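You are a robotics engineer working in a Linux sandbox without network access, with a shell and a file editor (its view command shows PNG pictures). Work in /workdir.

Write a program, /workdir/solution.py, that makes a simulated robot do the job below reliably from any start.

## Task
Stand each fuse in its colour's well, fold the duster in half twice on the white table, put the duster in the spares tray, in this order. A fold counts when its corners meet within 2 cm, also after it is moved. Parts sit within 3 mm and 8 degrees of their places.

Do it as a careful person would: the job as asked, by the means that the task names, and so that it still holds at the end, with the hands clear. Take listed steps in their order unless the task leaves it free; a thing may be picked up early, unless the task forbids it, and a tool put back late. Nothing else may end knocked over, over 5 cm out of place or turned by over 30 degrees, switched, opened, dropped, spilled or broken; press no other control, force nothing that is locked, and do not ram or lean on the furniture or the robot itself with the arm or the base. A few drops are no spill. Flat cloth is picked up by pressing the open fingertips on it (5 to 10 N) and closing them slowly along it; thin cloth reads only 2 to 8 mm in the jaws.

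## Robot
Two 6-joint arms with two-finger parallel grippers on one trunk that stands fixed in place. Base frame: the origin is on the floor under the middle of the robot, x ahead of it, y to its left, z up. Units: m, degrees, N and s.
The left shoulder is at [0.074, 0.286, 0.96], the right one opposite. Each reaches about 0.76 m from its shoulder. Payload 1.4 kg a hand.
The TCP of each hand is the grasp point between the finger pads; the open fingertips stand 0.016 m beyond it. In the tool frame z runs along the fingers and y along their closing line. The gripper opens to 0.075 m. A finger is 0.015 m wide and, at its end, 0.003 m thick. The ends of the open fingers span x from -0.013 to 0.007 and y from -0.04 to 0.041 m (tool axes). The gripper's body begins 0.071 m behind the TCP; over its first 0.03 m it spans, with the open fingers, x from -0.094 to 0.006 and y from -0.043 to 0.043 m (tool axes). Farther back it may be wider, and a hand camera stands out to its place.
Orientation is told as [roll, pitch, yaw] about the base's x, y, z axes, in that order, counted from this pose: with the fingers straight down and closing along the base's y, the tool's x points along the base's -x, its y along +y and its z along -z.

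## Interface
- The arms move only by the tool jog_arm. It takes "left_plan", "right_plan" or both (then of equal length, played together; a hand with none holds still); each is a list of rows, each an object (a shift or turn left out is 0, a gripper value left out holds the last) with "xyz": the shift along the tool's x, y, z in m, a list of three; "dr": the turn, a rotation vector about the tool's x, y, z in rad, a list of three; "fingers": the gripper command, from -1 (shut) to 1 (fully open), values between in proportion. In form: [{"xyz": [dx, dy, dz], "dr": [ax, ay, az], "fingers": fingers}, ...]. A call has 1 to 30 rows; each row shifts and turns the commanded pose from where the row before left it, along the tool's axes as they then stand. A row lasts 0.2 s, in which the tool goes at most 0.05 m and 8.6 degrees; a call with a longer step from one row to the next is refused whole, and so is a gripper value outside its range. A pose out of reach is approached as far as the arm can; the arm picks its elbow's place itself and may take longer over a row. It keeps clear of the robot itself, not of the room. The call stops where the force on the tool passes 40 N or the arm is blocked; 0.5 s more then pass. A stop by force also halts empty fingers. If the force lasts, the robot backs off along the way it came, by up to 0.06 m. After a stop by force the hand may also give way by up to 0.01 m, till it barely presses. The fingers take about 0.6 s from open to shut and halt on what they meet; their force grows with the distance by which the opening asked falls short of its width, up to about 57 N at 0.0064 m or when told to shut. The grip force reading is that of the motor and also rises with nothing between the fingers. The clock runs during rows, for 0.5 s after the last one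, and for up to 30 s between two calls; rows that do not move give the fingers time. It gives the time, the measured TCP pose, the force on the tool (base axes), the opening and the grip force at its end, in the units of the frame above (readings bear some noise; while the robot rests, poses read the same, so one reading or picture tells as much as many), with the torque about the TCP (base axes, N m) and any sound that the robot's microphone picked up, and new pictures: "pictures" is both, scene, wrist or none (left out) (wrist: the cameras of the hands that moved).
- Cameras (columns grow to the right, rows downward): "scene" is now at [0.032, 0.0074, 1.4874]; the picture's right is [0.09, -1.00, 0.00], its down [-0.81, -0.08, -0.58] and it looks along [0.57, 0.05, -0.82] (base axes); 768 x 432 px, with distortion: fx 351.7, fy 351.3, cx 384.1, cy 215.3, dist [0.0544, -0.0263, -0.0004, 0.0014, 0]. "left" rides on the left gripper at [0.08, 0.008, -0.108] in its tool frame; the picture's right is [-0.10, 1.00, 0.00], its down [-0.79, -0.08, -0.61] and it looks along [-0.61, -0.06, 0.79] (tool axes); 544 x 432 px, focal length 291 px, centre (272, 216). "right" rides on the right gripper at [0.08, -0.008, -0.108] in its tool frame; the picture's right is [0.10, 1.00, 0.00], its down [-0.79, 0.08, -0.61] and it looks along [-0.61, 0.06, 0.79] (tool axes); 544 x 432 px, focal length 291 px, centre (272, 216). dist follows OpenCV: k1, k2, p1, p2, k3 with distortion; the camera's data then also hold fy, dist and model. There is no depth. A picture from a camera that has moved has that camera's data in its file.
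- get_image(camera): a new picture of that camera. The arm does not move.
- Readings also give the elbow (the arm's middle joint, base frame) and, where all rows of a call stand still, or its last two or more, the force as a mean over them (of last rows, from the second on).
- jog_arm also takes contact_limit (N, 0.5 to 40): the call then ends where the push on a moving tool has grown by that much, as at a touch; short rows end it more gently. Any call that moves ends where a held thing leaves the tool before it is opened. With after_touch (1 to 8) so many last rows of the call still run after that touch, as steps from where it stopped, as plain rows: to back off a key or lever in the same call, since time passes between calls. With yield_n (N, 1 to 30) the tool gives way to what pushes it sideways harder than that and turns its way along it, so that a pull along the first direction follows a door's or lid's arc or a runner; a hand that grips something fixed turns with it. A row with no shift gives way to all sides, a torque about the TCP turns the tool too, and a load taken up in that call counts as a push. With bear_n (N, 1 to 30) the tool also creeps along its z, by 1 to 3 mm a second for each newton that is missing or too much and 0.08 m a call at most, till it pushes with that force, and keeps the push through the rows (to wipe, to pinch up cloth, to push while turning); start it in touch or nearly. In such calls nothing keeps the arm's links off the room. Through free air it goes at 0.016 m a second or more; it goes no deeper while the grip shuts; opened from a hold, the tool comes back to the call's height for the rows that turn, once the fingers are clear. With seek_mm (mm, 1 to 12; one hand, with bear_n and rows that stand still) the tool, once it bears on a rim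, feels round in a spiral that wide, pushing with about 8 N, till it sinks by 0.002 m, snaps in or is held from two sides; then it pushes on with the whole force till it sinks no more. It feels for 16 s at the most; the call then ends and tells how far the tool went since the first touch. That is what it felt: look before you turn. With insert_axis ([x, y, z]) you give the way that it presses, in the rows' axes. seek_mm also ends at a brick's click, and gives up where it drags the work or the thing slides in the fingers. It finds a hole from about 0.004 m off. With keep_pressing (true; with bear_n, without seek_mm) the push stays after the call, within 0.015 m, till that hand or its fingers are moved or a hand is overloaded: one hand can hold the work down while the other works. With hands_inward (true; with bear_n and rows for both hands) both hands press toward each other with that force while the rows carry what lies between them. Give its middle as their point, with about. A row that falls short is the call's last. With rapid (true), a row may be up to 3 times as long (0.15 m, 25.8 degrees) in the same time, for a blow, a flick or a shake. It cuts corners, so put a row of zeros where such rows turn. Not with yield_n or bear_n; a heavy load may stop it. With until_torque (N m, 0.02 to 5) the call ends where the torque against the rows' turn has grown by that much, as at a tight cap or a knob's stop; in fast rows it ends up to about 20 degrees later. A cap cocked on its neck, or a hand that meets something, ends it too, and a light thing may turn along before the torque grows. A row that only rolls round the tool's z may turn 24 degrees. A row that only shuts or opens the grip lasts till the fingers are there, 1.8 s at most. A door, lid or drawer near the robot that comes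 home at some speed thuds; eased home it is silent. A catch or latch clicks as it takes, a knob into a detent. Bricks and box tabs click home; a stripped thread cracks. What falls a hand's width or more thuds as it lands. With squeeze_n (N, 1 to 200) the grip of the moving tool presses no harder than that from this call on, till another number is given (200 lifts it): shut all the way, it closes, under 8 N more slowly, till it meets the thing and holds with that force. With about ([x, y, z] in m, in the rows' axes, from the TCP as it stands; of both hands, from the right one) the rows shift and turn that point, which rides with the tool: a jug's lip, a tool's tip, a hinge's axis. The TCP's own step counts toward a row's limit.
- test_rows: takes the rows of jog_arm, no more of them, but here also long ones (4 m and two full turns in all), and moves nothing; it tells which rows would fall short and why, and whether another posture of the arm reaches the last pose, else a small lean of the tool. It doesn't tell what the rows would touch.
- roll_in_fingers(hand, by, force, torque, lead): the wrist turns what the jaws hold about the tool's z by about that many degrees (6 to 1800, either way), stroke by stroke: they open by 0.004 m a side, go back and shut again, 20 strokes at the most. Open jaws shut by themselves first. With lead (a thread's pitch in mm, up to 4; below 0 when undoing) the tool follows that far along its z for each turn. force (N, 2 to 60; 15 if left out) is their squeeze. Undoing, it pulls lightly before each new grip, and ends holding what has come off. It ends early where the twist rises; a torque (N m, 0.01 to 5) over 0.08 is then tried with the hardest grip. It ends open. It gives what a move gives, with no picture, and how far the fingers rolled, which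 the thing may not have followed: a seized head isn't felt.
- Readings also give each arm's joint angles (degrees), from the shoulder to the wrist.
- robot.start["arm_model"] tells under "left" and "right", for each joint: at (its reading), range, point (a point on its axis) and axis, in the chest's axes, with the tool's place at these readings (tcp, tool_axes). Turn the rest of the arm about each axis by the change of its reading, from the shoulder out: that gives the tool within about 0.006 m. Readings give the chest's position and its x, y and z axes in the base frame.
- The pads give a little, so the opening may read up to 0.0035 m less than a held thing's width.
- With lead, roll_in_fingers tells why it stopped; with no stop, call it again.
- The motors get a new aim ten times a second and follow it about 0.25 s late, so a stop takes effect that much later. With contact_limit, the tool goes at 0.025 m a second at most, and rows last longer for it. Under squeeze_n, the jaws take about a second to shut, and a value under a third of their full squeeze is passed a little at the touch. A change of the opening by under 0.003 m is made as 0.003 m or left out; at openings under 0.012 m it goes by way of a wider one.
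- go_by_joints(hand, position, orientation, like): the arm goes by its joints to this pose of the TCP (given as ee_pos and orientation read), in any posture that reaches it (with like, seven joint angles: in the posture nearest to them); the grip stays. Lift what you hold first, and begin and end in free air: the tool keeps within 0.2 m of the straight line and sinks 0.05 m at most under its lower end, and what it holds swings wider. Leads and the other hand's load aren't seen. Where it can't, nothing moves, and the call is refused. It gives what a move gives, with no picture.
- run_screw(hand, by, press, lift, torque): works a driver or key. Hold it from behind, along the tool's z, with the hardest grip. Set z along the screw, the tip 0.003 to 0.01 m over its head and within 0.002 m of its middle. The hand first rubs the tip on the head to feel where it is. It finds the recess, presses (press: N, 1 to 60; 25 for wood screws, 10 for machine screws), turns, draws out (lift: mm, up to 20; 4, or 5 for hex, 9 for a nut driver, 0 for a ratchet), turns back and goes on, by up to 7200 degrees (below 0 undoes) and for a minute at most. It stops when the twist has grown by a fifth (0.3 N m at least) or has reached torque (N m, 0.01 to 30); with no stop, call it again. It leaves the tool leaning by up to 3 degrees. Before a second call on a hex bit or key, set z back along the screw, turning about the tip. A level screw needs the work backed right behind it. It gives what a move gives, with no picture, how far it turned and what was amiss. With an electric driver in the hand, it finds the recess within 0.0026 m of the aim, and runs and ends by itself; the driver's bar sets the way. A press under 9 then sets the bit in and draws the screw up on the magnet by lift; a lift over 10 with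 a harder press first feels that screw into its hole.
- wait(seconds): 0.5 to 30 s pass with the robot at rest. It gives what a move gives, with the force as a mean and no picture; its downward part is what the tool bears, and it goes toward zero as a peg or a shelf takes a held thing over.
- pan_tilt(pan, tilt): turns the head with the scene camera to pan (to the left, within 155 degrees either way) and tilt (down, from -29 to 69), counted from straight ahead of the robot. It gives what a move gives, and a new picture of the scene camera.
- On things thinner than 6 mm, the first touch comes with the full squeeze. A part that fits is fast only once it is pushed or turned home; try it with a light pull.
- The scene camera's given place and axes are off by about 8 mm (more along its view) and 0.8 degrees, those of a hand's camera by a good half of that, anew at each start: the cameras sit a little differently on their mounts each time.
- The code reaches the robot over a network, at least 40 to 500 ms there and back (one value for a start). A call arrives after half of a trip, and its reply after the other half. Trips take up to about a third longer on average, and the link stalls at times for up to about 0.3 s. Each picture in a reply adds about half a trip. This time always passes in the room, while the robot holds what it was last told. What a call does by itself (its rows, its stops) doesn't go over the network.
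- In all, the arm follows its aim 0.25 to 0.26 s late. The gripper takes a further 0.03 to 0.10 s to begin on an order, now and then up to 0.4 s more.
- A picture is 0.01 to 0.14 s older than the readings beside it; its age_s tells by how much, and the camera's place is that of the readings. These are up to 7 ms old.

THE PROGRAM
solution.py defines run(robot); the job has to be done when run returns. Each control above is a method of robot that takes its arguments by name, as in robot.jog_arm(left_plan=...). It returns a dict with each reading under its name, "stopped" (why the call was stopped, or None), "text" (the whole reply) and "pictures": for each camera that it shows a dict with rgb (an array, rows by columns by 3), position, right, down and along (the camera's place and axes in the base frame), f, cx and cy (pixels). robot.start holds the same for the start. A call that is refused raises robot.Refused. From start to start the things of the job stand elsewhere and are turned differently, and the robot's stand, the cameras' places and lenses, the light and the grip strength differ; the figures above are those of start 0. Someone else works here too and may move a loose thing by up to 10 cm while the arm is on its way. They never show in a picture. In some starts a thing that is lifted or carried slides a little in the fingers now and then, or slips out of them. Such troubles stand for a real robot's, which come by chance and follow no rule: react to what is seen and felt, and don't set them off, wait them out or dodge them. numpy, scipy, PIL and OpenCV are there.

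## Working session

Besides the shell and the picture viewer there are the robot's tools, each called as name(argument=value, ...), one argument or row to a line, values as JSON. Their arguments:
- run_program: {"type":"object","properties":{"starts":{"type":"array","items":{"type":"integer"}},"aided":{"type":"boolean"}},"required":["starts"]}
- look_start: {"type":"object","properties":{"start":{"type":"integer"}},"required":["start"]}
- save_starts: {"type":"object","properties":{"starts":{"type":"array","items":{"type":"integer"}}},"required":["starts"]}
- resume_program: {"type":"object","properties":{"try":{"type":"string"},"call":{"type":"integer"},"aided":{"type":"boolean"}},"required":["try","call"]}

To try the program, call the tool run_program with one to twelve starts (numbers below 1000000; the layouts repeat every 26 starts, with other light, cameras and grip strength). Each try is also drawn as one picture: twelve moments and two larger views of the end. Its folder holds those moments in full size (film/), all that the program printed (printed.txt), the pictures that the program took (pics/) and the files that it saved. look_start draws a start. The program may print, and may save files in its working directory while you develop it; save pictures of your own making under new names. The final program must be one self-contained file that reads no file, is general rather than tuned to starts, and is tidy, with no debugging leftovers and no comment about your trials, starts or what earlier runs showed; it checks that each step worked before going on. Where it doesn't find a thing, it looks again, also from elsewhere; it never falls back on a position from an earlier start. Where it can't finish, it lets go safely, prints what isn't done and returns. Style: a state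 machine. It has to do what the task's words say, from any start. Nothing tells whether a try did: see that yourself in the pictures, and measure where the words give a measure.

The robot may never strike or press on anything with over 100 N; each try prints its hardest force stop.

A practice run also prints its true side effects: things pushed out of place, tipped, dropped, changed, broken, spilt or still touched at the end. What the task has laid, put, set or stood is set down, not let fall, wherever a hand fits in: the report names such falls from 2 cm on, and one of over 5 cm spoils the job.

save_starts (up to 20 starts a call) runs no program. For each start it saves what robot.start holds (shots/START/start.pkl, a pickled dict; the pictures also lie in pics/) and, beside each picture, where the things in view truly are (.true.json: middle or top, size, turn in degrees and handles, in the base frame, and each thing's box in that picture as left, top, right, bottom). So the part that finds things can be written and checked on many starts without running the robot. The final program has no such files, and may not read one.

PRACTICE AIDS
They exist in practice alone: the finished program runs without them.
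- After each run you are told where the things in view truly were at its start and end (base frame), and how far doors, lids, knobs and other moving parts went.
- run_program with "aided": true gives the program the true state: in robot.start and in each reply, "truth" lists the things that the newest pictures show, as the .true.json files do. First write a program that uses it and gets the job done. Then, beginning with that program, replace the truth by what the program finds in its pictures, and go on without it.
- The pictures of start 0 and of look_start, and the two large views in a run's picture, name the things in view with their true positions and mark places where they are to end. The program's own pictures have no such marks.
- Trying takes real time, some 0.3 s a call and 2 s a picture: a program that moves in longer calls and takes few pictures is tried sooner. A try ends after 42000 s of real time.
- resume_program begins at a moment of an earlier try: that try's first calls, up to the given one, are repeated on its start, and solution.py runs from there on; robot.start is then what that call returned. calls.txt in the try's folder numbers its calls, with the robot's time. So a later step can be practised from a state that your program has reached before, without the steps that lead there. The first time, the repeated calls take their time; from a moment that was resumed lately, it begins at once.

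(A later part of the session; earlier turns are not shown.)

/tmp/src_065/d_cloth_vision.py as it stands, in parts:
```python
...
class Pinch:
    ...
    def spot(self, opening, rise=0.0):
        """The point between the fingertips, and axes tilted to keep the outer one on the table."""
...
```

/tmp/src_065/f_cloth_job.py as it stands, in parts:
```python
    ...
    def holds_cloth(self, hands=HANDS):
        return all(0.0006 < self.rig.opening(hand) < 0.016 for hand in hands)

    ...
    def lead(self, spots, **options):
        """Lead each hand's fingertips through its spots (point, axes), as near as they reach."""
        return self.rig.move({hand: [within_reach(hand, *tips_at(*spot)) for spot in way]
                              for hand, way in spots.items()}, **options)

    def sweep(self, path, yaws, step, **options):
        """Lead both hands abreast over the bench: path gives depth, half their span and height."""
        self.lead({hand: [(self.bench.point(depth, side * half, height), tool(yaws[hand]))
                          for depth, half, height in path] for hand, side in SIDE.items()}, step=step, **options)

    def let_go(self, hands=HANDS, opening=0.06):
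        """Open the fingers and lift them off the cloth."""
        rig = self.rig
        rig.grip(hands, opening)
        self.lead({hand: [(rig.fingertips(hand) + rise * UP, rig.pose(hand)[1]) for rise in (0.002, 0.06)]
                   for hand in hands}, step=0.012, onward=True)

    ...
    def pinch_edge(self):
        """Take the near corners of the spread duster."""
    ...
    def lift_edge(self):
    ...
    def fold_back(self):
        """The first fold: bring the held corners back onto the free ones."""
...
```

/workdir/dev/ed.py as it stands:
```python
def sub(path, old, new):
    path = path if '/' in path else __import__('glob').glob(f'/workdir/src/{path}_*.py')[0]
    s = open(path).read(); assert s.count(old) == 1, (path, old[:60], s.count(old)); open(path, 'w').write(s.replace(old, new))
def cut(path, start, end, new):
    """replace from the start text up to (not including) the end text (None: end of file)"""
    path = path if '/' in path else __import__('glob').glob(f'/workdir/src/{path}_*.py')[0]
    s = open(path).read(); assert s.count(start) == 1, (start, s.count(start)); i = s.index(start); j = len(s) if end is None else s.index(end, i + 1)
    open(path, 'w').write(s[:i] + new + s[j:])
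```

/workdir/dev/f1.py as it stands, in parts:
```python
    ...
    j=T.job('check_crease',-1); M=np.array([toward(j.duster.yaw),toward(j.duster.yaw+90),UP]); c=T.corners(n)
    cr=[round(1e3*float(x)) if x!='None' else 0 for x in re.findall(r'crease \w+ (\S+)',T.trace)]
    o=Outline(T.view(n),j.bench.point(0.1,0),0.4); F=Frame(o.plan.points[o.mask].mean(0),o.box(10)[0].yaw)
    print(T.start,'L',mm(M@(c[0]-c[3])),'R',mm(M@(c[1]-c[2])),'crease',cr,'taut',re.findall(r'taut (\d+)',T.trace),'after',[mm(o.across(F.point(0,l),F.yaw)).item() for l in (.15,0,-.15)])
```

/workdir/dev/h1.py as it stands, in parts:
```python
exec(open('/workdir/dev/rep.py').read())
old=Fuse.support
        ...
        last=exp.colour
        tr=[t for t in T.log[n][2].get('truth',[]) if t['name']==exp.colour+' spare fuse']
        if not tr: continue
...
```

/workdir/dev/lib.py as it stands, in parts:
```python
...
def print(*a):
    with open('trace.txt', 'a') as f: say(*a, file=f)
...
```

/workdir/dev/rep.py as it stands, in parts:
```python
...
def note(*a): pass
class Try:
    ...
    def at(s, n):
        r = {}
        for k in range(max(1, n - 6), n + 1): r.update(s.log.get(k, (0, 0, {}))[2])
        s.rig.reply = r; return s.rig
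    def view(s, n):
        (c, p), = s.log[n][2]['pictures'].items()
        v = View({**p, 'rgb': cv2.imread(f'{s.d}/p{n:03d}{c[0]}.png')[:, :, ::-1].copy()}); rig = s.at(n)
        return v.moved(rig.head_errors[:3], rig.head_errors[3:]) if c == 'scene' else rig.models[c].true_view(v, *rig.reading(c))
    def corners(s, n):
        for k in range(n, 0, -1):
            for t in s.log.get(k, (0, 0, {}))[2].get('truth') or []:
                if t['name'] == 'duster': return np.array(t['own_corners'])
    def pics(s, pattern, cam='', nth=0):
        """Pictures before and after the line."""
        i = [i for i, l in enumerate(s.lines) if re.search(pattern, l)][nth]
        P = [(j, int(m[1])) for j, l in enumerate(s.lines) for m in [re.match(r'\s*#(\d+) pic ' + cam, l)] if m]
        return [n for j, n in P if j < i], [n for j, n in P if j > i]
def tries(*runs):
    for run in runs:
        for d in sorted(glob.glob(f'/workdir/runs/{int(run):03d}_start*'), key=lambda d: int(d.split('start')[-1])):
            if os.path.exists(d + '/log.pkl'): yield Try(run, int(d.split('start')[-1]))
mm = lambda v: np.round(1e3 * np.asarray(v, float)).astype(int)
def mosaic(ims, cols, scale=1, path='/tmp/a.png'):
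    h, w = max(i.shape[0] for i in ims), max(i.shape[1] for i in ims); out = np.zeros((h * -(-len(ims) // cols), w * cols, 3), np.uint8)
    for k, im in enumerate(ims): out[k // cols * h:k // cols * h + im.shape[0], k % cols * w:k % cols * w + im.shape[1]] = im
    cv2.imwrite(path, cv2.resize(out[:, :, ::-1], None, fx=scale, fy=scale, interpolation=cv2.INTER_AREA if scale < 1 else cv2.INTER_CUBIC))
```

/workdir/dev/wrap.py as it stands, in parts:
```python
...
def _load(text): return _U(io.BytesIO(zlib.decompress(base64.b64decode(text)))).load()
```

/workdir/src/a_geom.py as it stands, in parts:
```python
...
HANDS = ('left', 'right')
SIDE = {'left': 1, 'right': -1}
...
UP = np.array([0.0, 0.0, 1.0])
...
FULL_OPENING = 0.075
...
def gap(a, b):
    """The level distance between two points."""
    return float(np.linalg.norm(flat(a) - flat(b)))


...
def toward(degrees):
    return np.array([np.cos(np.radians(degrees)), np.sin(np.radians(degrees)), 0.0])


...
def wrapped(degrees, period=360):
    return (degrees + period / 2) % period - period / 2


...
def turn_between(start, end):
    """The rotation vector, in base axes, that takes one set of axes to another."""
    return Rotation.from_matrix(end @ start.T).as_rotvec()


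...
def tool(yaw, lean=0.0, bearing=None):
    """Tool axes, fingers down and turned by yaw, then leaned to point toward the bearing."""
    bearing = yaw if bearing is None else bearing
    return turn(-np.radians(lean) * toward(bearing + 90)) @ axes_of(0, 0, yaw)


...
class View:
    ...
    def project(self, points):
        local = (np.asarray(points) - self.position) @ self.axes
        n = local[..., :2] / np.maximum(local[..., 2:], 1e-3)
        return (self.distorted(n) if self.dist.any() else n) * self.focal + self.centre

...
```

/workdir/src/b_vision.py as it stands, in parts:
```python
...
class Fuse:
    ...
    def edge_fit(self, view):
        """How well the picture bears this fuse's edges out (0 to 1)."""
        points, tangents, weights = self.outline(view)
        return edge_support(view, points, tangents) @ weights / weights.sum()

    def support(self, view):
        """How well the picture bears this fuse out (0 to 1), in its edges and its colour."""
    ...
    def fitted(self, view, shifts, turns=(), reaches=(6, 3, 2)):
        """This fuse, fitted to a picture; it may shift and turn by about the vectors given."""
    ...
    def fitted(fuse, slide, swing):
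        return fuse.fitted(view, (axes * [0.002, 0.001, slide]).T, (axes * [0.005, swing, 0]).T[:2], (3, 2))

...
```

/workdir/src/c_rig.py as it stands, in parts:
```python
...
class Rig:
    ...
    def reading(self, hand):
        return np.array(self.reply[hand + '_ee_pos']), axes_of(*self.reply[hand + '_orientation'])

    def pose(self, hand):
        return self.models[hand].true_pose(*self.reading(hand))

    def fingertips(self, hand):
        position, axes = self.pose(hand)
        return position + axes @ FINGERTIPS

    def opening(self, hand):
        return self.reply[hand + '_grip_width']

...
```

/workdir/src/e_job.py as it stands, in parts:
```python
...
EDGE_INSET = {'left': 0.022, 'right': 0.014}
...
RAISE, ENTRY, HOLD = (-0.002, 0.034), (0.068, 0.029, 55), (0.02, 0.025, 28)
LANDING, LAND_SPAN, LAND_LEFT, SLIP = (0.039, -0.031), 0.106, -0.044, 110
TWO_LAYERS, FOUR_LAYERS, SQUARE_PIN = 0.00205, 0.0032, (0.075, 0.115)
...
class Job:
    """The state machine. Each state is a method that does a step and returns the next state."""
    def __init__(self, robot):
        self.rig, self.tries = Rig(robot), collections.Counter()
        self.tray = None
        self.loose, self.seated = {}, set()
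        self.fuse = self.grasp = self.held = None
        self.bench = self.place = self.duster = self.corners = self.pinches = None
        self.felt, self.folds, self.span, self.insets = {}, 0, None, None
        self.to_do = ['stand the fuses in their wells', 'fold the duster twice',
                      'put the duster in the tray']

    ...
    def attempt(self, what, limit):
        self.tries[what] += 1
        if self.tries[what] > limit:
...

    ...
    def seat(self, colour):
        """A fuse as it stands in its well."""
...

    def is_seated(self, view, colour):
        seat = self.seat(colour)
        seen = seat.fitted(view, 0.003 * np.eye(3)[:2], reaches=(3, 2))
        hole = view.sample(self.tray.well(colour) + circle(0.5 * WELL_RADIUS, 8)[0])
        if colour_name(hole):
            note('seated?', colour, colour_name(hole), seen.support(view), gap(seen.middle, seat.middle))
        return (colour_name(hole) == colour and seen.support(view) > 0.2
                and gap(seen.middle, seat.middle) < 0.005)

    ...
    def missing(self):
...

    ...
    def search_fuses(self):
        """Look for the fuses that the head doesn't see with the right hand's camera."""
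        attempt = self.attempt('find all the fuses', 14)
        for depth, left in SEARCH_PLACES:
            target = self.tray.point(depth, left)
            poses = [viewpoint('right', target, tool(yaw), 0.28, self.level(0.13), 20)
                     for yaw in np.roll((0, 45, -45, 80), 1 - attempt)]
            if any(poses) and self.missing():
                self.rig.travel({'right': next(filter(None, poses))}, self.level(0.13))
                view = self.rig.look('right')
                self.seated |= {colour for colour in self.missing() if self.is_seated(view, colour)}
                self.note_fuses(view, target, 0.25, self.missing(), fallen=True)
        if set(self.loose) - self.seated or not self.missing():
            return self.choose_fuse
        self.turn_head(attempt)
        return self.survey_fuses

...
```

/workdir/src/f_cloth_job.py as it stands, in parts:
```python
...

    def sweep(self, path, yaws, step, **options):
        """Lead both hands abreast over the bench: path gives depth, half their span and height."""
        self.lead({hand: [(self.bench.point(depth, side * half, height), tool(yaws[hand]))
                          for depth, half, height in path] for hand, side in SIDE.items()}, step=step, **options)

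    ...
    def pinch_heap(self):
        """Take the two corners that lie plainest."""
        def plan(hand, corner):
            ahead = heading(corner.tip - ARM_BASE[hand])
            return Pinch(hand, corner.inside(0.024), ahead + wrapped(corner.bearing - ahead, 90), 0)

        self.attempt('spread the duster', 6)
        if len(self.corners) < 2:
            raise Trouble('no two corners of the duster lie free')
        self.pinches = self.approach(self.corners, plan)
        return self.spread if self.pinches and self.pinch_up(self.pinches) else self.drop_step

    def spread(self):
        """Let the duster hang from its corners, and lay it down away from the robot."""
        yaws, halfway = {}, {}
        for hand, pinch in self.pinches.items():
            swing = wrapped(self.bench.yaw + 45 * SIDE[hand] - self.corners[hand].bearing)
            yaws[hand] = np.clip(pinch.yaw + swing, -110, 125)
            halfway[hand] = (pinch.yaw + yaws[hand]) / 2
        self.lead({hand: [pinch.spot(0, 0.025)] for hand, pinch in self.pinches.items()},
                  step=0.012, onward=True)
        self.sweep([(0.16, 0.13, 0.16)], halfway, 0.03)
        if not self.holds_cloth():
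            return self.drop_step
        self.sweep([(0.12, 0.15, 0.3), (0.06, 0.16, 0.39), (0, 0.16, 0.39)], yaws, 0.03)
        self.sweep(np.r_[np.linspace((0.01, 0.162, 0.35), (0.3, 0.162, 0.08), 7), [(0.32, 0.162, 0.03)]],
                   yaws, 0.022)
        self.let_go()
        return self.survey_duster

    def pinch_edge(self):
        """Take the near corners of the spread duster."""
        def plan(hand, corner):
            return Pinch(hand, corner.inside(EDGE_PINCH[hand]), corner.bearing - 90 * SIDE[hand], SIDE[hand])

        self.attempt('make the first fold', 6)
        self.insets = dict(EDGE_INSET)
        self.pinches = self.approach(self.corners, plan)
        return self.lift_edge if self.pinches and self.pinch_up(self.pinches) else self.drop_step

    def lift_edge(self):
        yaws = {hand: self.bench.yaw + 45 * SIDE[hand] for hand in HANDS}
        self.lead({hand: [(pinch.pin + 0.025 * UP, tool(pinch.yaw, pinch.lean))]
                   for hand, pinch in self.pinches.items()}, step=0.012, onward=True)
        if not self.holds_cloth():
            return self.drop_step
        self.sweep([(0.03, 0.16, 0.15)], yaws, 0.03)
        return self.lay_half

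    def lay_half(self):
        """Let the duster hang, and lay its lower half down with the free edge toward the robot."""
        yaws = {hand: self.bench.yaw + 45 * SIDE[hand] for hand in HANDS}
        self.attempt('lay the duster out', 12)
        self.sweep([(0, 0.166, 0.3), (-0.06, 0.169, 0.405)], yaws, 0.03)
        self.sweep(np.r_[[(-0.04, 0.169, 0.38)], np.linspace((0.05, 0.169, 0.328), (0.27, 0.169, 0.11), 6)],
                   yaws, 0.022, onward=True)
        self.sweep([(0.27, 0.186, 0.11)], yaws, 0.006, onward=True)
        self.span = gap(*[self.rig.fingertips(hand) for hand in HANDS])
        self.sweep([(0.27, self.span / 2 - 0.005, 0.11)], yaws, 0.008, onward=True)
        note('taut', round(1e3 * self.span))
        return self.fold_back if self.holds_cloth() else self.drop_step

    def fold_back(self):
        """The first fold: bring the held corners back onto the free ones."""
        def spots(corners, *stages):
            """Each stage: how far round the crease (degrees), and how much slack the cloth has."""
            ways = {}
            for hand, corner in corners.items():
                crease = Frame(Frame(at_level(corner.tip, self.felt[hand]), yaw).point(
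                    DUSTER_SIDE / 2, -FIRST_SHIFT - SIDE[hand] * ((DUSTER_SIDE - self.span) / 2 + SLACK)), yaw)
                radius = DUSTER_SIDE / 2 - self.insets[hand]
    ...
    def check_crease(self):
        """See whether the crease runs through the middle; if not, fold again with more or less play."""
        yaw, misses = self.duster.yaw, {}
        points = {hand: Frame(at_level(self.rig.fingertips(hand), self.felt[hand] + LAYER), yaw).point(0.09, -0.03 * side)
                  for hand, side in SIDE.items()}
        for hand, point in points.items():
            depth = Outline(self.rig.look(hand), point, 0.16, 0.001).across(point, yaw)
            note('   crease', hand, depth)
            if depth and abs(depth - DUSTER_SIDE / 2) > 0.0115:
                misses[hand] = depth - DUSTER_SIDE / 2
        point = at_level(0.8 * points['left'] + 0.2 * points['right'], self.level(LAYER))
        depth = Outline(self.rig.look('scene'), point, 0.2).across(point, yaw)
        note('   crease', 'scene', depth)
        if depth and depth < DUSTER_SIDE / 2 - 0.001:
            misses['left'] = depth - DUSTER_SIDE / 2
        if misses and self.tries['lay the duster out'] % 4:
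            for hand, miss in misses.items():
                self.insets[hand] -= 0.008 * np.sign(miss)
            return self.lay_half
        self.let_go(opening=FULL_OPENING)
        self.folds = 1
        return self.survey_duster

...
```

```bash
cd /workdir && cat > dev/h2.py <<'EOF'
exec(open('/workdir/dev/rep.py').read())
rows=collections.defaultdict(list)
for T in tries(*sys.argv[1:]):
    n=cam=None; z={}
    for l in T.lines:
        m=re.match(r'\s*#(\d+) pic (\w+)',l)
        if m:
            n,cam=int(m[1]),m[2]
            for t in T.log[n][2].get('truth',[]):
                if 'spare fuse' in t['name']: z[t['name'].split()[0]]=t['centre'][2]
        m=re.match(r'seated\? (\w+) (\w+) (\S+) (\S+)',l)
        if m and m[1]==m[2] and m[1] in z and (m[1]=='white' or cam!='scene'):
            r=[r for r in T.states if int(r[0])>=n]
            if not r: continue
            j=Job.__new__(Job); j.__dict__.update(_load(r[0][2])[1]); v=T.view(n); seat=j.seat(m[1]); seen=seat.fitted(v, 0.003 * np.eye(3)[:2], reaches=(3, 2))
            rows[cam,m[1]=='white',abs(z[m[1]]-.773)<.002].append((round(float(seen.edge_fit(v)),2),float(m[3]),T.start,n))
for k,v in sorted(rows.items()):
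    a=np.array(v); print(k,len(a),'edge',np.percentile(a[:,0],[0,2,10,50,100]).round(2), sorted(v)[:4] if k[2] else sorted(v)[-5:])
EOF
python dev/h2.py 64 65
```

```text
('right', False, False) 5 edge [-0.1  -0.09 -0.06  0.    0.01] [(-0.1, -0.09608, 489, 80), (-0.0, -0.000602, 523, 74), (0.0, 0.0, 489, 74), (0.0, 0.0, 498, 400), (0.01, 0.005938, 489, 84)]
('right', False, True) 37 edge [-0.06 -0.02  0.04  0.71  0.82] [(-0.06, -0.05958, 528, 112), (-0.0, -0.002588, 457, 150), (0.01, 0.005125, 457, 118), (0.03, 0.02032, 457, 120)]
('right', True, False) 14 edge [-0.13 -0.11 -0.05  0.    0.25] [(0.02, 0.01747, 491, 163), (0.04, 0.03727, 491, 165), (0.2, 0.1986, 491, 253), (0.24, 0.2448, 491, 276), (0.25, 0.2455, 491, 220)]
('right', True, True) 2 edge [0.07 0.07 0.09 0.18 0.28] [(0.07, 0.07445, 442, 138), (0.28, 0.2793, 457, 182)]
('scene', True, False) 2 edge [0.14 0.14 0.14 0.15 0.15] [(0.14, 0.1373, 491, 251), (0.15, 0.1525, 491, 216)]
('scene', True, True) 72 edge [0.28 0.3  0.33 0.38 0.49] [(0.28, 0.2914, 457, 176), (0.29, 0.3052, 457, 207), (0.31, 0.3122, 455, 101), (0.32, 0.3143, 444, 94)]
```

```bash
cd /workdir && cat > /tmp/e.py <<'EOF'
from ed import *
sub('e', "def is_seated(self, view, colour):", "def is_seated(self, view, colour, least=0.21):")
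sub('e', "seen.support(view) > 0.2\n", "seen.support(view) > least\n")
sub('e', "for colour in self.missing() if self.is_seated(view, colour)}", "for colour in self.missing() if self.is_seated(view, colour, 0.27)}")
sub('e', "(0.039, -0.031), 0.106, -0.044, 110", "(0.039, -0.039), 0.106, -0.05, 110")
EOF
PYTHONPATH=dev python /tmp/e.py; sed -n '/t=.* fold_over/,/survey \[/p' runs/065_start491/trace.txt | cut -c1-260 | head -40
```

```text
#426 t=926 fold_over
TRUTH [[457 244 3] [478 -14 178] [473 -18 181] [393 232 1]] top 181 | 0-3 [65 -5 2] 1-2 [6 3 -3] 2-3 [13 -262 180] spread 318
  #428 pic scene
   stack [0.3979 0.2305 0.7348] 13.55 (0.04124, -0.2698) rel tips [[-20 14 34] [-26 11 37]]
TRUTH [[458 243 3] [429 151 138] [426 151 145] [393 232 1]] top 145 | 0-3 [66 -6 2] 1-2 [3 -1 -7] 2-3 [11 -87 144] spread 172
  #429 ! right hand out of reach, approached as far as the arm can: row 15 (row 15: the arm would meet the other arm; short by 0.009 m and 3.0 degrees)
  #430 pic right
TRUTH [[458 243 3] [429 151 139] [426 151 145] [393 232 1]] top 145 | 0-3 [66 -6 2] 1-2 [3 -1 -6] 2-3 [11 -87 144] spread 172
  #431 pic scene
   near (-0.004198, -0.04) 
TRUTH [[458 243 3] [428 154 135] [425 154 141] [393 232 1]] top 141 | 0-3 [66 -6 2] 1-2 [3 -1 -6] 2-3 [11 -84 140] spread 167
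  #432 ! right hand out of reach, approached as far as the arm can: row 1 (row 1: the arm would meet the other arm; short by 0.01 m and 2.0 degrees)
TRUTH [[458 243 3] [428 157 129] [424 157 136] [393 232 1]] top 136 | 0-3 [66 -6 2] 1-2 [4 -1 -7] 2-3 [11 -80 135] spread 162
  #433 ! right hand out of reach, approached as far as the arm can: row 1 (row 1: the arm would meet the other arm; short by 0.004 m and 1.0 degrees)
  #434 pic left
  #435 pic right
   aimed {left: [552.4 169.6 810.2], right: [458 144.2 836.8]} 
   landed rel tips [[-26 20 32] [-30 21 39]]
  #438 pic left
   released 
  #439 ! left hand out of reach, approached as far as the arm can: row 6 (row 6: the arm would meet the other arm; short by 0.004 m and 2.0 degrees)
  #440 ! left hand out of reach, approached as far as the arm can: row 1 (row 1: the arm would meet the other arm; short by 0.018 m and 2.0 degrees)
  #441 pic left
   alone  rel tips [[-26 20 32] [-30 21 39]] [5 22 87]
TRUTH [[458 243 3] [440 155 110] [444 149 117] [393 232 1]] top 117 | 0-3 [66 -6 2] 1-2 [-2 7 -7] 2-3 [28 -93 116] spread 151
  #443 ! right hand out of reach, approached as far as the arm can: row 1 (row 1: the arm would meet the other arm; short by 0.012 m and 4.0 degrees)
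  #444 pic right
   released 
#446 t=955 survey_duster
TRUTH [[458 243 3] [402 202 3] [394 192 1] [393 232 1]] top 40 | 0-3 [66 -6 2] 1-2 [10 8 2] 2-3 [-9 -39 0] spread 82
  #449 pic scene
survey [0.4384 0.0366 0.7318] 13.57 size 0.1944 0.1961 1.009
```

```bash
cd /workdir && sed -n '/t=.* pinch_edge/,/t=.* raise_end/p' runs/065_start491/trace.txt | grep -v arrive | cut -c1-200 | tail -48; cat dev/at.py | head -20
```

```text
#365 t=821 fold_back
  #366 pic scene
laid [0.4212 0.2612 0.7318] -6.189 0.3757 0.004276
TRUTH [[570 443 112] [502 88 146] [409 83 1] [414 453 1]] top 146 | 0-3 [154 -26 111] 1-2 [93 -5 145] 2-3 [-44 -367 0] spread 410
TRUTH [[532 443 58] [461 91 99] [408 83 1] [414 453 1]] top 99 | 0-3 [116 -22 57] 1-2 [54 2 98] 2-3 [-45 -367 0] spread 385
  #369 pic left
  corner left None
  #370 pic right
  corner right ([406.9 78 734], [6 1 0], 0, 0.7255)
TRUTH [[518 444 33] [448 91 71] [408 83 1] [414 453 1]] top 71 | 0-3 [102 -20 32] 1-2 [41 4 70] 2-3 [-45 -367 0] spread 379
  #372 pic left
  corner left ([421.6 449.3 736], [-20 4 0], 0, 0.5473)
TRUTH [[487 449 20] [436 92 44] [408 84 1] [414 454 1]] top 44 | 0-3 [72 -13 19] 1-2 [29 5 43] 2-3 [-45 -367 0] spread 374
TRUTH [[487 451 20] [436 94 43] [409 84 1] [414 455 1]] top 43 | 0-3 [72 -12 19] 1-2 [28 7 42] 2-3 [-44 -368 0] spread 376
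TRUTH [[486 450 16] [433 94 35] [410 84 1] [414 456 1]] top 35 | 0-3 [71 -13 15] 1-2 [24 8 34] 2-3 [-43 -370 0] spread 374
   aimed {left: [469 418.4 753.5], right: [434 83.2 751.7]} 
#375 t=835 check_crease
  #376 pic left
   crease left 0.1844
  #377 pic right
   crease right 0.1869
  #378 pic scene
   crease scene 0.1902
TRUTH [[479 450 3] [412 88 14] [409 84 1] [414 456 1]] top 21 | 0-3 [64 -13 2] 1-2 [3 4 13] 2-3 [-44 -369 0] spread 373
#380 t=840 survey_duster
  #383 pic scene
survey [0.4111 0.0783 0.7318] -2.49 size 0.1939 0.3852 1.005
#383 t=848 place_strip
  #384 ! right hand out of reach, approached as far as the arm can: row 19 (row 19: joint 4 at its end (1 is at the shoulder); short by 0.019 m and 3.0 degrees)
  #385 pic left
  corner left ([418.6 444.8 738], [-16 -12 0], 0, 0.9169)
  #386 pic right
  corner right None
#386 t=853 survey_duster
  #389 pic scene
survey [0.4114 0.0781 0.7318] -2.386 size 0.1937 0.3855 1.007
#389 t=862 place_strip
  #391 pic left
  corner left ([418.4 445.3 738], [-18 -13 0], 0, 0.9362)
  #392 pic right
  corner right ([408.7 57.5 736], [-5 -20 0], 0, 0.5115)
TRUTH [[479 450 3] [418 90 15] [415 86 1] [414 456 1]] top 21 | 0-3 [61 -23 2] 1-2 [4 3 14] 2-3 [-95 -358 0] spread 370
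   pressed {left: ([-3.4 -0.9 -3.8], 4.3), right: ([-0.7 1.3 -1.3], 7)}
TRUTH [[479 450 3] [419 90 15] [416 86 1] [414 456 1]] top 21 | 0-3 [61 -23 2] 1-2 [4 3 14] 2-3 [-94 -358 0] spread 370
   pressed {left: ([-3.4 -0.9 -3.9], 6.7), right: ([0.3 2.3 -1.4], 6.3)}
TRUTH [[367 529 3] [407 167 15] [405 162 1] [302 519 1]] top 21 | 0-3 [65 -7 2] 1-2 [3 4 14] 2-3 [7 -371 0] spread 372
TRUTH [[366 529 3] [404 164 14] [404 160 1] [301 517 1]] top 21 | 0-3 [66 -5 2] 1-2 [1 4 13] 2-3 [7 -371 0] spread 372
#400 t=888 raise_end
"""at.py RUN 'regex' offsets(comma, in pictures before(-)/after(+) the line) cols scale crop starts..."""
import sys,re,cv2,numpy as np
run,pat,offs,cols,scale,crop,*starts=sys.argv[1:]; cols=int(cols); scale=float(scale); ims=[]
nth=0
if '@' in pat: pat,nth=pat.split('@'); nth=int(nth)
for s in starts:
    d=f'/workdir/runs/{int(run):03d}_start{s}'; L=open(d+'/trace.txt').read().split('\n')
    hits=[i for i,l in enumerate(L) if re.search(pat,l)]
    if len(hits)<=(nth if nth>=0 else -nth-1): continue
    i=hits[nth]; pics=[(j,*re.match(r'\s*#(\d+) pic (\w)',l).groups()) for j,l in enumerate(L) if re.match(r'\s*#\d+ pic',l)]
    for o in map(int,offs.split(',')):
        c=[p for p in pics if p[0]<i] if o<0 else [p for p in pics if p[0]>i]
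        try: _,n,cam=c[o if o<0 else o-1]
        except IndexError: continue
        im=cv2.imread(f'{d}/p{int(n):03d}{cam}.png')
        if crop!='-': x0,y0,x1,y1=map(int,crop.split(',')); im=im[y0:y1,x0:x1]
        if cam!='s': im=im[::-1,::-1]
        im=cv2.resize(im,None,fx=scale,fy=scale,interpolation=cv2.INTER_CUBIC if scale>1 else cv2.INTER_AREA); cv2.putText(im,f'{s}:{n}{cam}',(2,12),0,0.45,(255,0,0),1); ims.append(im)
h,w=max(i.shape[0] for i in ims),max(i.shape[1] for i in ims); out=np.zeros((h*-(-len(ims)//cols),w*cols,3),np.uint8)
for k,im in enumerate(ims): out[k//cols*h:k//cols*h+im.shape[0],k%cols*w:k%cols*w+im.shape[1]]=im
```

```bash
cd /workdir && sed -n '/t=.* pinch_edge/,/t=.* raise_end/p' runs/065_start491/trace.txt | grep "t=\|closed\|taut\|crease\|laid\|corner" | cut -c1-150 | head -40; cat > /tmp/v.py <<'EOF'
exec(open('/workdir/dev/rep.py').read())
T=Try(65,491)
ims=[T.view(n).rgb[::-1,::-1] for n in (372,376,385)]+[cv2.resize(T.view(383).rgb[100:316,150:422],None,fx=2,fy=2)]
ns=T.pics('t=.* check_crease','left')
ims+=[T.view(n).rgb[::-1,::-1] for n in (ns[0][-1],ns[1][0])]
mosaic(ims,3,0.9)
EOF
python /tmp/v.py
```

```text
#307 t=713 pinch_edge
  corner left ([374 412.8 728.5], [-13 -10 0], -3, 0.9336)
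  corner right ([391 57.6 728.2], [-3 -8 0], 12, 0.9231)
   closed {left: (2.4, 0, [-10 5 -1]), right: (1.6, 0, [-5 -10 -1])}
#316 t=733 lift_edge
#318 t=737 lay_half
taut 343
#322 t=748 fold_back
laid [0.4355 0.2335 0.7318] -1.863 0.3692 0.007191
  corner left ([425.9 421 736], [-16 3 0], 0, 0.5213)
  corner right ([431 54.2 734], [2 6 0], 0, 0.7909)
#329 t=758 check_crease
   crease left 0.1571
   crease right 0.1955
   crease scene 0.1696
#332 t=758 lay_half
taut 343
#336 t=771 fold_back
laid [0.4302 0.2447 0.7318] -3.937 0.3714 0.005501
  corner left ([425.2 431.7 736], [-18 2 0], 0, 0.4766)
  corner right ([421.6 63.5 734], [4 3 0], 0, 0.8077)
#343 t=781 check_crease
   crease left 0.1579
   crease right 0.1642
   crease scene 0.1717
#346 t=781 lay_half
taut 344
#350 t=795 fold_back
laid [0.4287 0.2507 0.7318] -4.399 0.3716 0.005062
  corner left ([430.5 442.7 736], [-12 8 0], 0, 0.6039)
  corner right ([419.5 71.6 734], [5 5 0], 0, 0.7633)
#358 t=808 check_crease
   crease left 0.1702
   crease right 0.1904
   crease scene 0.1795
#361 t=808 lay_half
taut 345
#365 t=821 fold_back
laid [0.4212 0.2612 0.7318] -6.189 0.3757 0.004276
  corner left None
```

View /tmp/a.png

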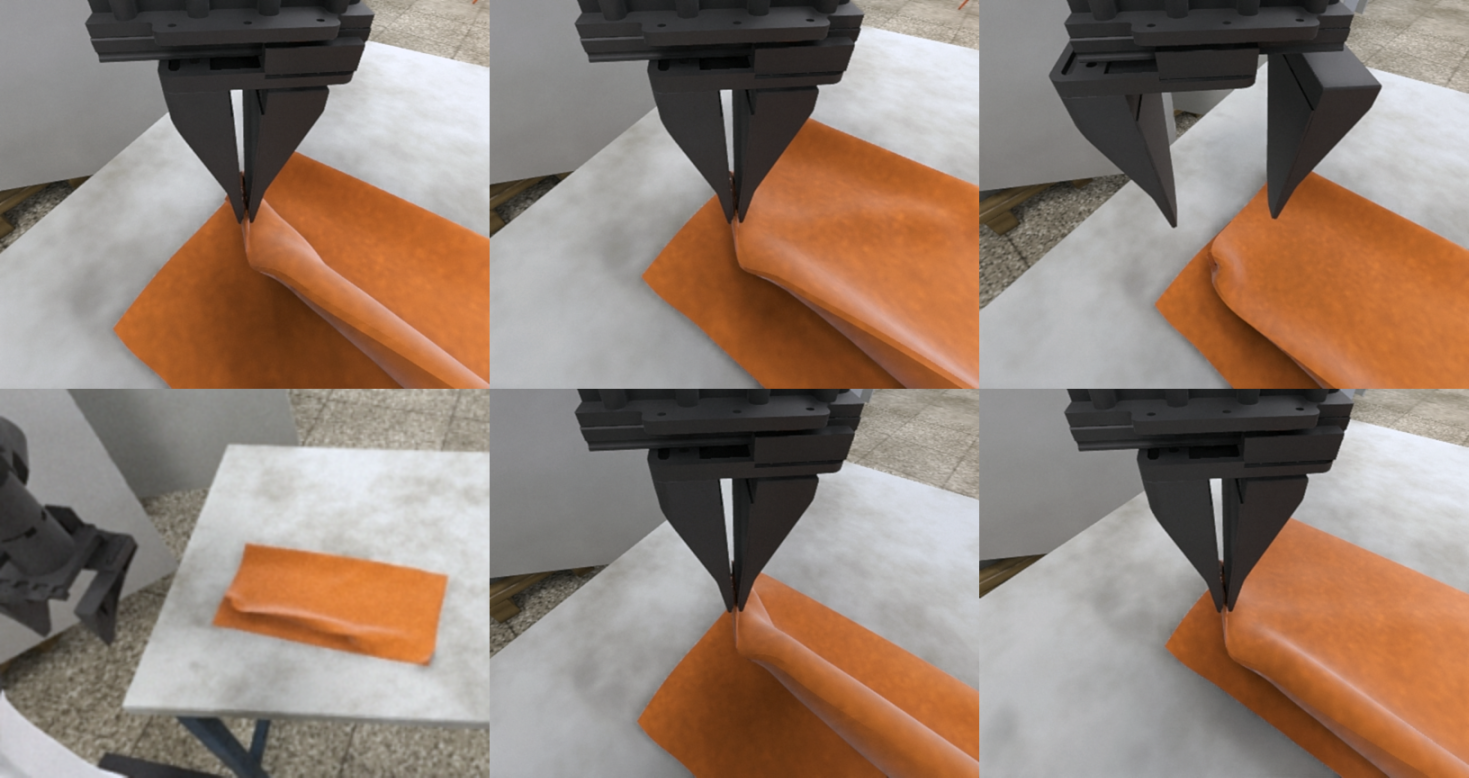

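```bash
cd /workdir && cat > /tmp/v.py <<'EOF'
exec(open('/workdir/dev/rep.py').read())
n=0
for T in tries(*range(54,66)):
    if 'check_crease' not in T.trace: continue
    t=T.trace[:T.trace.index('place_strip')] if 'place_strip' in T.trace else T.trace
    cs=[[ (None if x=='None' else mm(float(x)).item()) for x in re.findall(r'crease \w+ (\S+)',p)] for p in t.split('check_crease')[1:]]
    try: k=T.pics('t=.* place_strip','scene')[0][-1]
    except Exception: continue
    c=T.corners(k); n+=1
    d=[int(1e3*np.linalg.norm(c[0]-c[3])),int(1e3*np.linalg.norm(c[1]-c[2]))]
    if len(cs)>1 or max(d)>15: print(T.run,T.start,cs,mm(c[0]-c[3]),mm(c[1]-c[2]),re.findall(r'closed \{left: \((\S+),.*right: \((\S+),',t)[-1],re.findall(r'taut (\d+)',t)[-1])
print(n)
EOF
python /tmp/v.py
```

```text
62 365 [[191, 200], [186, 182]] [ 7 -1 23] [ 2  7 10] ('1.8', '1.5') 335
62 367 [[177, 182]] [ 0  4 11] [ 8  9 12] ('1.7', '1.7') 330
62 369 [[177, 180]] [13  7 25] [ 1 15  6] ('1.8', '1.8') 342
62 370 [[178, 185]] [-4  7 19] [ 7  3 10] ('1.8', '1.3') 349
62 372 [[180, 196]] [ 4  8 16] [9 2 4] ('1.9', '1.7') 345
62 375 [[176, 192]] [-25  -2   4] [-12   3   8] ('1.8', '1.8') 324
62 376 [[178, 191]] [ 1 -1 18] [ 7  7 12] ('1.8', '1.8') 338
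62 378 [[176, 186]] [-1  4 16] [ 5  6 13] ('1.8', '1.8') 342
63 391 [[177, 188, 186]] [-2  3  5] [ 9  8 16] ('1.8', '1.8') 340
63 394 [[181, 189, 189]] [11 -5 15] [ 6  8 13] ('1.8', '1.8') 338
63 396 [[171, 196, 178], [182, 184, 183]] [-2 -9 12] [ 2  0 10] ('1.6', '1.6') 344
63 399 [[178, 189, 178], [195, 186, 189]] [-4 -4 10] [ 8  5 12] ('1.8', '1.8') 335
63 419 [[178, 189, 189]] [ 1  6 17] [7 5 9] ('1.8', '1.4') 339
63 421 [[195, 185, 194]] [-9 -2 14] [6 0 9] ('1.7', '2') 350
63 424 [[177, 199, 186], [183, 192, 186]] [2 6 0] [4 4 9] ('2.1', '1.5') 340
63 427 [[182, 186, 188]] [-2  3 19] [ 7  4 12] ('1.8', '1.8') 335
64 442 [[175, 183, 191]] [-4  6  4] [ 9  7 13] ('1.8', '2.1') 340
64 444 [[173, 178, 183], [176, 182, 185]] [-3  2 21] [ 8  4 12] ('1.9', '1.9') 338
64 451 [[186, 184, 180], [181, 188, 188]] [0 2 7] [9 4 8] ('1.8', '1.4') 336
64 458 [[174, 180, 183], [177, 181, 186]] [27  8  2] [ 3 11 10] ('1.8', '1.8') 341
64 464 [[181, 180, 183], [177, 182, 188]] [-3  2  5] [ 6  5 11] ('1.8', '1.8') 343
65 491 [[157, 196, 170], [158, 164, 172], [170, 190, 180], [184, 187, 190]] [65 -6  2] [ 3  4 13] ('2.4', '1.6') 345
65 523 [[201, 184, 188], [175, 198, 172], [194, 202, 183], [194, 208, 180]] [-16  -4   2] [-5  3 10] ('1.6', '1.6') 330
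39
```

```bash
cd /workdir && cat > /tmp/v.py <<'EOF'
exec(open('/workdir/dev/rep.py').read())
ims=[]
for T in tries(64,65):
    if 'landed' not in T.trace: continue
    n=T.pics('landed','scene')[1][0]; v=T.view(n); c=T.corners(n)
    px=v.project(c); m=v.project(c[3]+[0.11,-0.07,0]).astype(int)
    im=cv2.resize(v.rgb[m[1]-60:m[1]+60,m[0]-62:m[0]+62],None,fx=2.5,fy=2.5,interpolation=cv2.INTER_CUBIC)
    M=np.array([toward(15),toward(105),UP])
    cv2.putText(im,f'{T.start} {mm(M@(c[2]-c[3]))} {round(1e3*max(np.linalg.norm(a-b) for a in c for b in c))}',(2,14),0,.5,(0,0,255),1)
    ims.append(im)
mosaic(ims,5,1)
EOF
python /tmp/v.py
```

```text
(no output)
```

View /tmp/a.png

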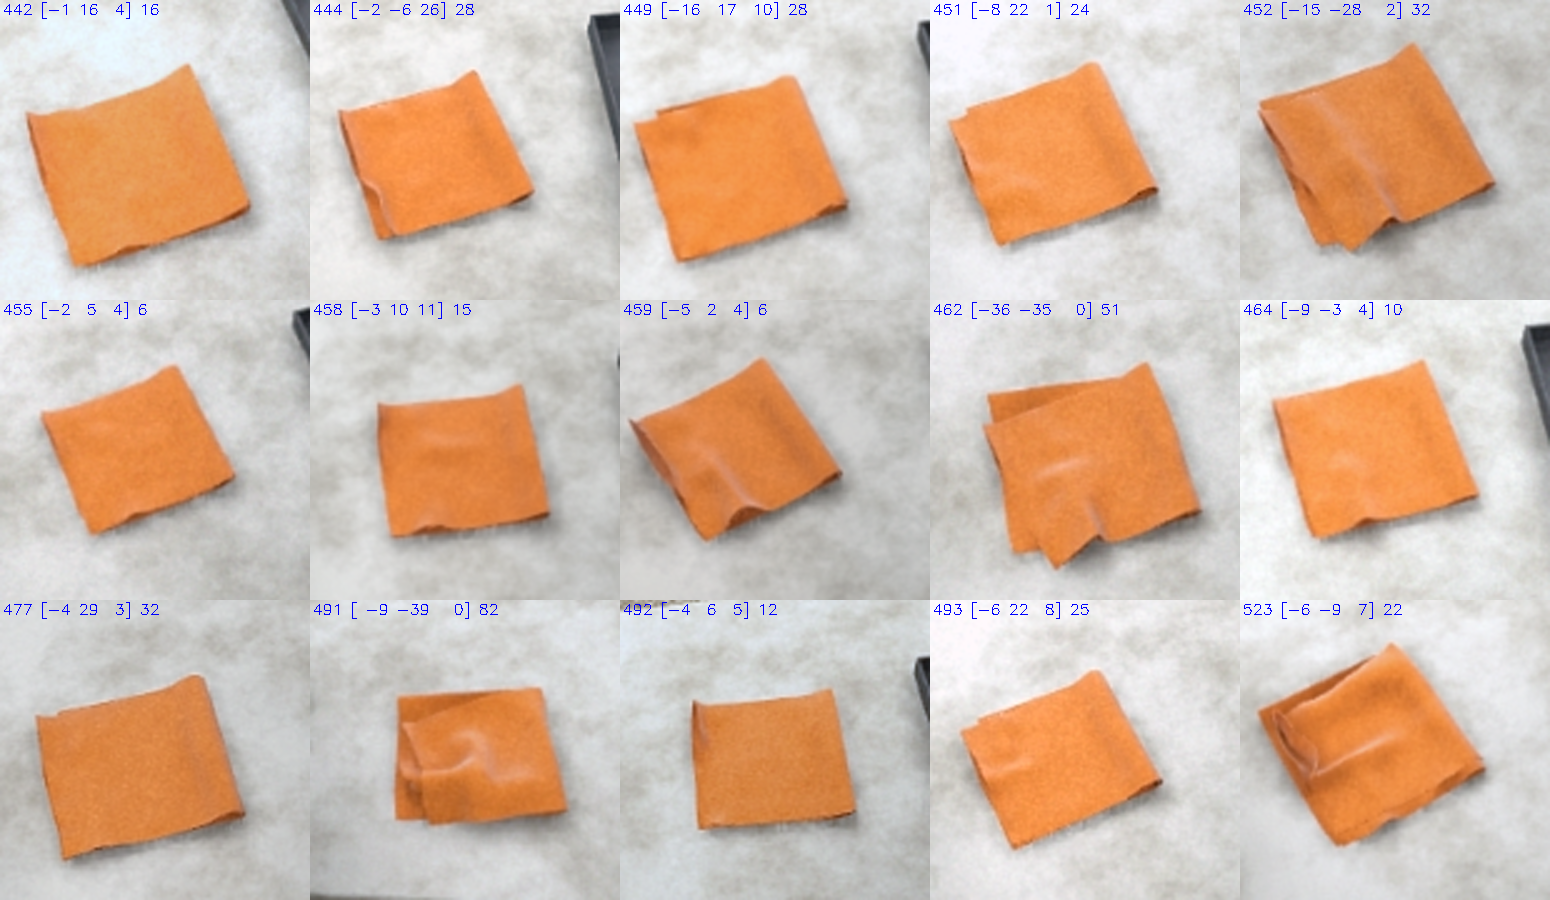

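```bash
cd /workdir && cat > /tmp/e.py <<'EOF'
from ed import *
cut('f', "    def spread(self):", "    def pinch_edge(self):", '''    def lift_heap(self):
        """Raise the held corners, and turn them to point outward and ahead."""
        halfway = {}
        for hand, pinch in self.pinches.items():
            swing = wrapped(self.bench.yaw + 45 * SIDE[hand] - self.corners[hand].bearing)
            self.yaws[hand] = np.clip(pinch.yaw + swing, -110, 125)
            halfway[hand] = (pinch.yaw + self.yaws[hand]) / 2
        self.lead({hand: [pinch.spot(0, 0.025)] for hand, pinch in self.pinches.items()},
                  step=0.012, onward=True)
        self.sweep([(0.16, 0.13, 0.16)], 0.03, halfway)
        return self.spread if self.holds_cloth() else self.drop_step

    def spread(self):
        """Let the duster hang from its corners, and lay it down away from the robot."""
        self.sweep([(0.12, 0.15, 0.3), (0.06, 0.16, 0.39), (0, 0.16, 0.39)], 0.03)
        self.sweep([*np.linspace((0.01, 0.162, 0.35), (0.3, 0.162, 0.08), 7), (0.32, 0.162, 0.03)], 0.022)
        self.let_go()
        return self.survey_duster

''')
sub('f', "return self.spread if self.pinches and", "return self.lift_heap if self.pinches and")
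sub('f', '''    def sweep(self, path, yaws, step, **options):''', '''    def sweep(self, path, step, yaws=None, **options):''')
sub('f', "tool(yaws[hand]))\n                          for depth", "tool((yaws or self.yaws)[hand]))\n                          for depth")
cut('f', "    def lift_edge(self):", "    def fold_back(self):", '''    def lift_edge(self):
        self.yaws = {hand: self.bench.yaw + 45 * SIDE[hand] for hand in HANDS}
        self.lead({hand: [(pinch.pin + 0.025 * UP, tool(pinch.yaw, pinch.lean))]
                   for hand, pinch in self.pinches.items()}, step=0.012, onward=True)
        if not self.holds_cloth():
            return self.drop_step
        self.sweep([(0.03, 0.16, 0.15)], 0.03)
        return self.lay_half

    def lay_half(self):
        """Let the duster hang, and lay its lower half down with the free edge toward the robot.

        Drawing the held edge taut tells whether the hands have it near enough to its corners."""
        rig = self.rig
        self.attempt('lay the duster out', 16)
        self.sweep([(0, 0.166, 0.3), (-0.06, 0.169, 0.405)], 0.03)
        self.sweep([(-0.04, 0.169, 0.38), *np.linspace((0.05, 0.169, 0.328), (0.27, 0.169, 0.11), 6)],
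                   0.022, onward=True)
        self.sweep([(0.27, 0.186, 0.11)], 0.006, onward=True)
        self.span = gap(*[rig.fingertips(hand) for hand in HANDS])
        self.sweep([(0.27, self.span / 2 - 0.005, 0.11)], 0.008, onward=True)
        note('taut', round(1e3 * self.span), [round(1e3 * rig.opening(hand), 1) for hand in HANDS])
        if not self.holds_cloth():
            return self.drop_step
        bunched = self.span < 0.332 or max(map(rig.opening, HANDS)) > 0.00225
        return self.spread if bunched and self.tries['make the first fold'] % 3 else self.fold_back

''')
cut('f', "        if misses and self.tries['lay the duster out'] % 4:", "        self.let_go(opening=FULL_OPENING)", '''        if misses and self.insets == EDGE_INSET and max(map(abs, misses.values())) < 0.02:
            for hand, miss in misses.items():
                self.insets[hand] -= 0.008 * np.sign(miss)
            return self.lay_half
        if misses and self.tries['make the first fold'] % 3:
            return self.spread
''')
sub('e', "self.felt, self.folds, self.span, self.insets = {}, 0, None, None", "self.felt, self.yaws, self.folds, self.span, self.insets = {}, {}, 0, None, None")
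sub('f', "self.attempt('make the first fold', 6)", "self.attempt('make the first fold', 9)")
EOF
PYTHONPATH=dev python /tmp/e.py; cat > /tmp/v.py <<'EOF'
exec(open('/workdir/dev/rep.py').read())
M=np.array([toward(15),toward(105),UP])
for T in tries(62,63,64,65):
    if 'landed' not in T.trace: continue
    n=T.pics('   near','right')[0][-1]; rig=T.at(n)
    t=T.trace[T.trace.index(' fold_over'):]
    print(T.start,mm(M@(rig.pose('left')[0]-rig.pose('right')[0])),mm(M@(rig.reading('left')[0]-rig.reading('right')[0])),[np.degrees(M@turn_between(rig.pose(h)[1],rig.reading(h)[1])).round().astype(int) for h in HANDS],re.findall(r'#(\d+) ! (\w+) hand.*?: (the arm would meet|joint \d)',t)[:4])
EOF
python /tmp/v.py
```

```text
Traceback (most recent call last):
  File "/tmp/v.py", line 5, in <module>
    n=T.pics('   near','right')[0][-1]; rig=T.at(n)
      ~~~~~~^^^^^^^^^^^^^^^^^^^
  File "<string>", line 28, in pics
IndexError: list index out of range
```

```bash
cd /workdir && sed -i "s/T.pics('   near','right')/T.pics('   landed','right')/; s/tries(62,63/tries(63/" /tmp/v.py && python /tmp/v.py
```

```text
391 [115 -14   0] [116 -13  -6] [array([0, 1, 1]), array([-1, -1, -1])] []
394 [119  -9   0] [121 -11  -9] [array([-1, -1,  0]), array([-2, -1,  1])] []
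396 [121  15  -2] [115  12   2] [array([ 1, -1,  1]), array([-3,  1,  1])] []
399 [119  -2  -8] [116  -3 -11] [array([2, 2, 2]), array([ 3, -1, -1])] []
402 [119 -18  -3] [119 -26   0] [array([ 0, -2,  1]), array([ 0, -1,  0])] []
408 [120 -14  -1] [119 -22  -4] [array([ 2, -3,  0]), array([ 0,  0, -2])] []
419 [114 -17  -3] [109 -11   1] [array([0, 3, 2]), array([-2,  1,  2])] []
421 [120 -10  -3] [120 -10   3] [array([-1, -1,  0]), array([ 3, -1, -3])] []
424 [116 -10  -3] [114  -7  -2] [array([ 0, -1,  0]), array([-2,  0, -1])] []
427 [116 -15  -3] [124 -22 -12] [array([-2, -3, -1]), array([ 0, -1,  3])] [('121', 'right', 'the arm would meet')]
430 [122 -18  -4] [120 -26  -4] [array([ 0, -2,  1]), array([-1, -1, -1])] [('125', 'left', 'the arm would meet')]
435 [121  -7   1] [118   8   9] [array([ 0,  2, -1]), array([-1,  3, -2])] []
442 [123 -12   0] [123 -25  -3] [array([-2,  0,  2]), array([-4, -1,  4])] []
444 [120  -9  -3] [121 -22 -10] [array([-1, -2,  1]), array([ 1, -2,  1])] []
449 [116  -9  -9] [119 -17 -11] [array([-2, -2,  0]), array([ 0, -2,  1])] []
451 [119 -11   6] [114  -7  -5] [array([1, 1, 2]), array([ 4, -2, -1])] []
452 [116 -12 -12] [109 -10 -11] [array([ 2, -1, -1]), array([0, 2, 1])] []
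455 [122 -10  -5] [116 -17  -5] [array([ 0, -2, -1]), array([-3,  2,  2])] []
458 [119  -8  -1] [120 -19  -1] [array([0, 0, 2]), array([ 1, -1,  2])] []
459 [118 -11  -5] [116 -11 -11] [array([ 0, -2,  0]), array([-1,  0,  2])] []
462 [107 -19 -11] [109 -26 -18] [array([1, 0, 1]), array([-1,  0,  3])] []
464 [117 -10 -13] [120 -20 -12] [array([-2, -2,  1]), array([-2, -1,  1])] []
477 [122 -16   7] [118 -14  -6] [array([1, 1, 2]), array([ 4, -2, -1])] [('280', 'left', 'the arm would meet'), ('283', 'right', 'the arm would meet')]
491 [114   9 -27] [121   5 -33] [array([-1,  2,  3]), array([ 1, -2,  2])] [('429', 'right', 'the arm would meet'), ('432', 'right', 'the arm would meet'), ('433', 'right', 'the arm would meet'), ('439', 'left', 'the arm would meet')]
492 [121 -21   2] [116 -21   8] [array([ 0, -1,  1]), array([ 5,  1, -2])] [('258', 'right', 'the arm would meet')]
493 [118 -14  -1] [117 -16 -11] [array([ 1, -3, -1]), array([1, 0, 3])] [('217', 'left', 'the arm would meet'), ('220', 'right', 'the arm would meet')]
523 [121  -6  -5] [113   3  -1] [array([0, 3, 2]), array([-3,  1,  2])] [('386', 'right', 'the arm would meet')]
```

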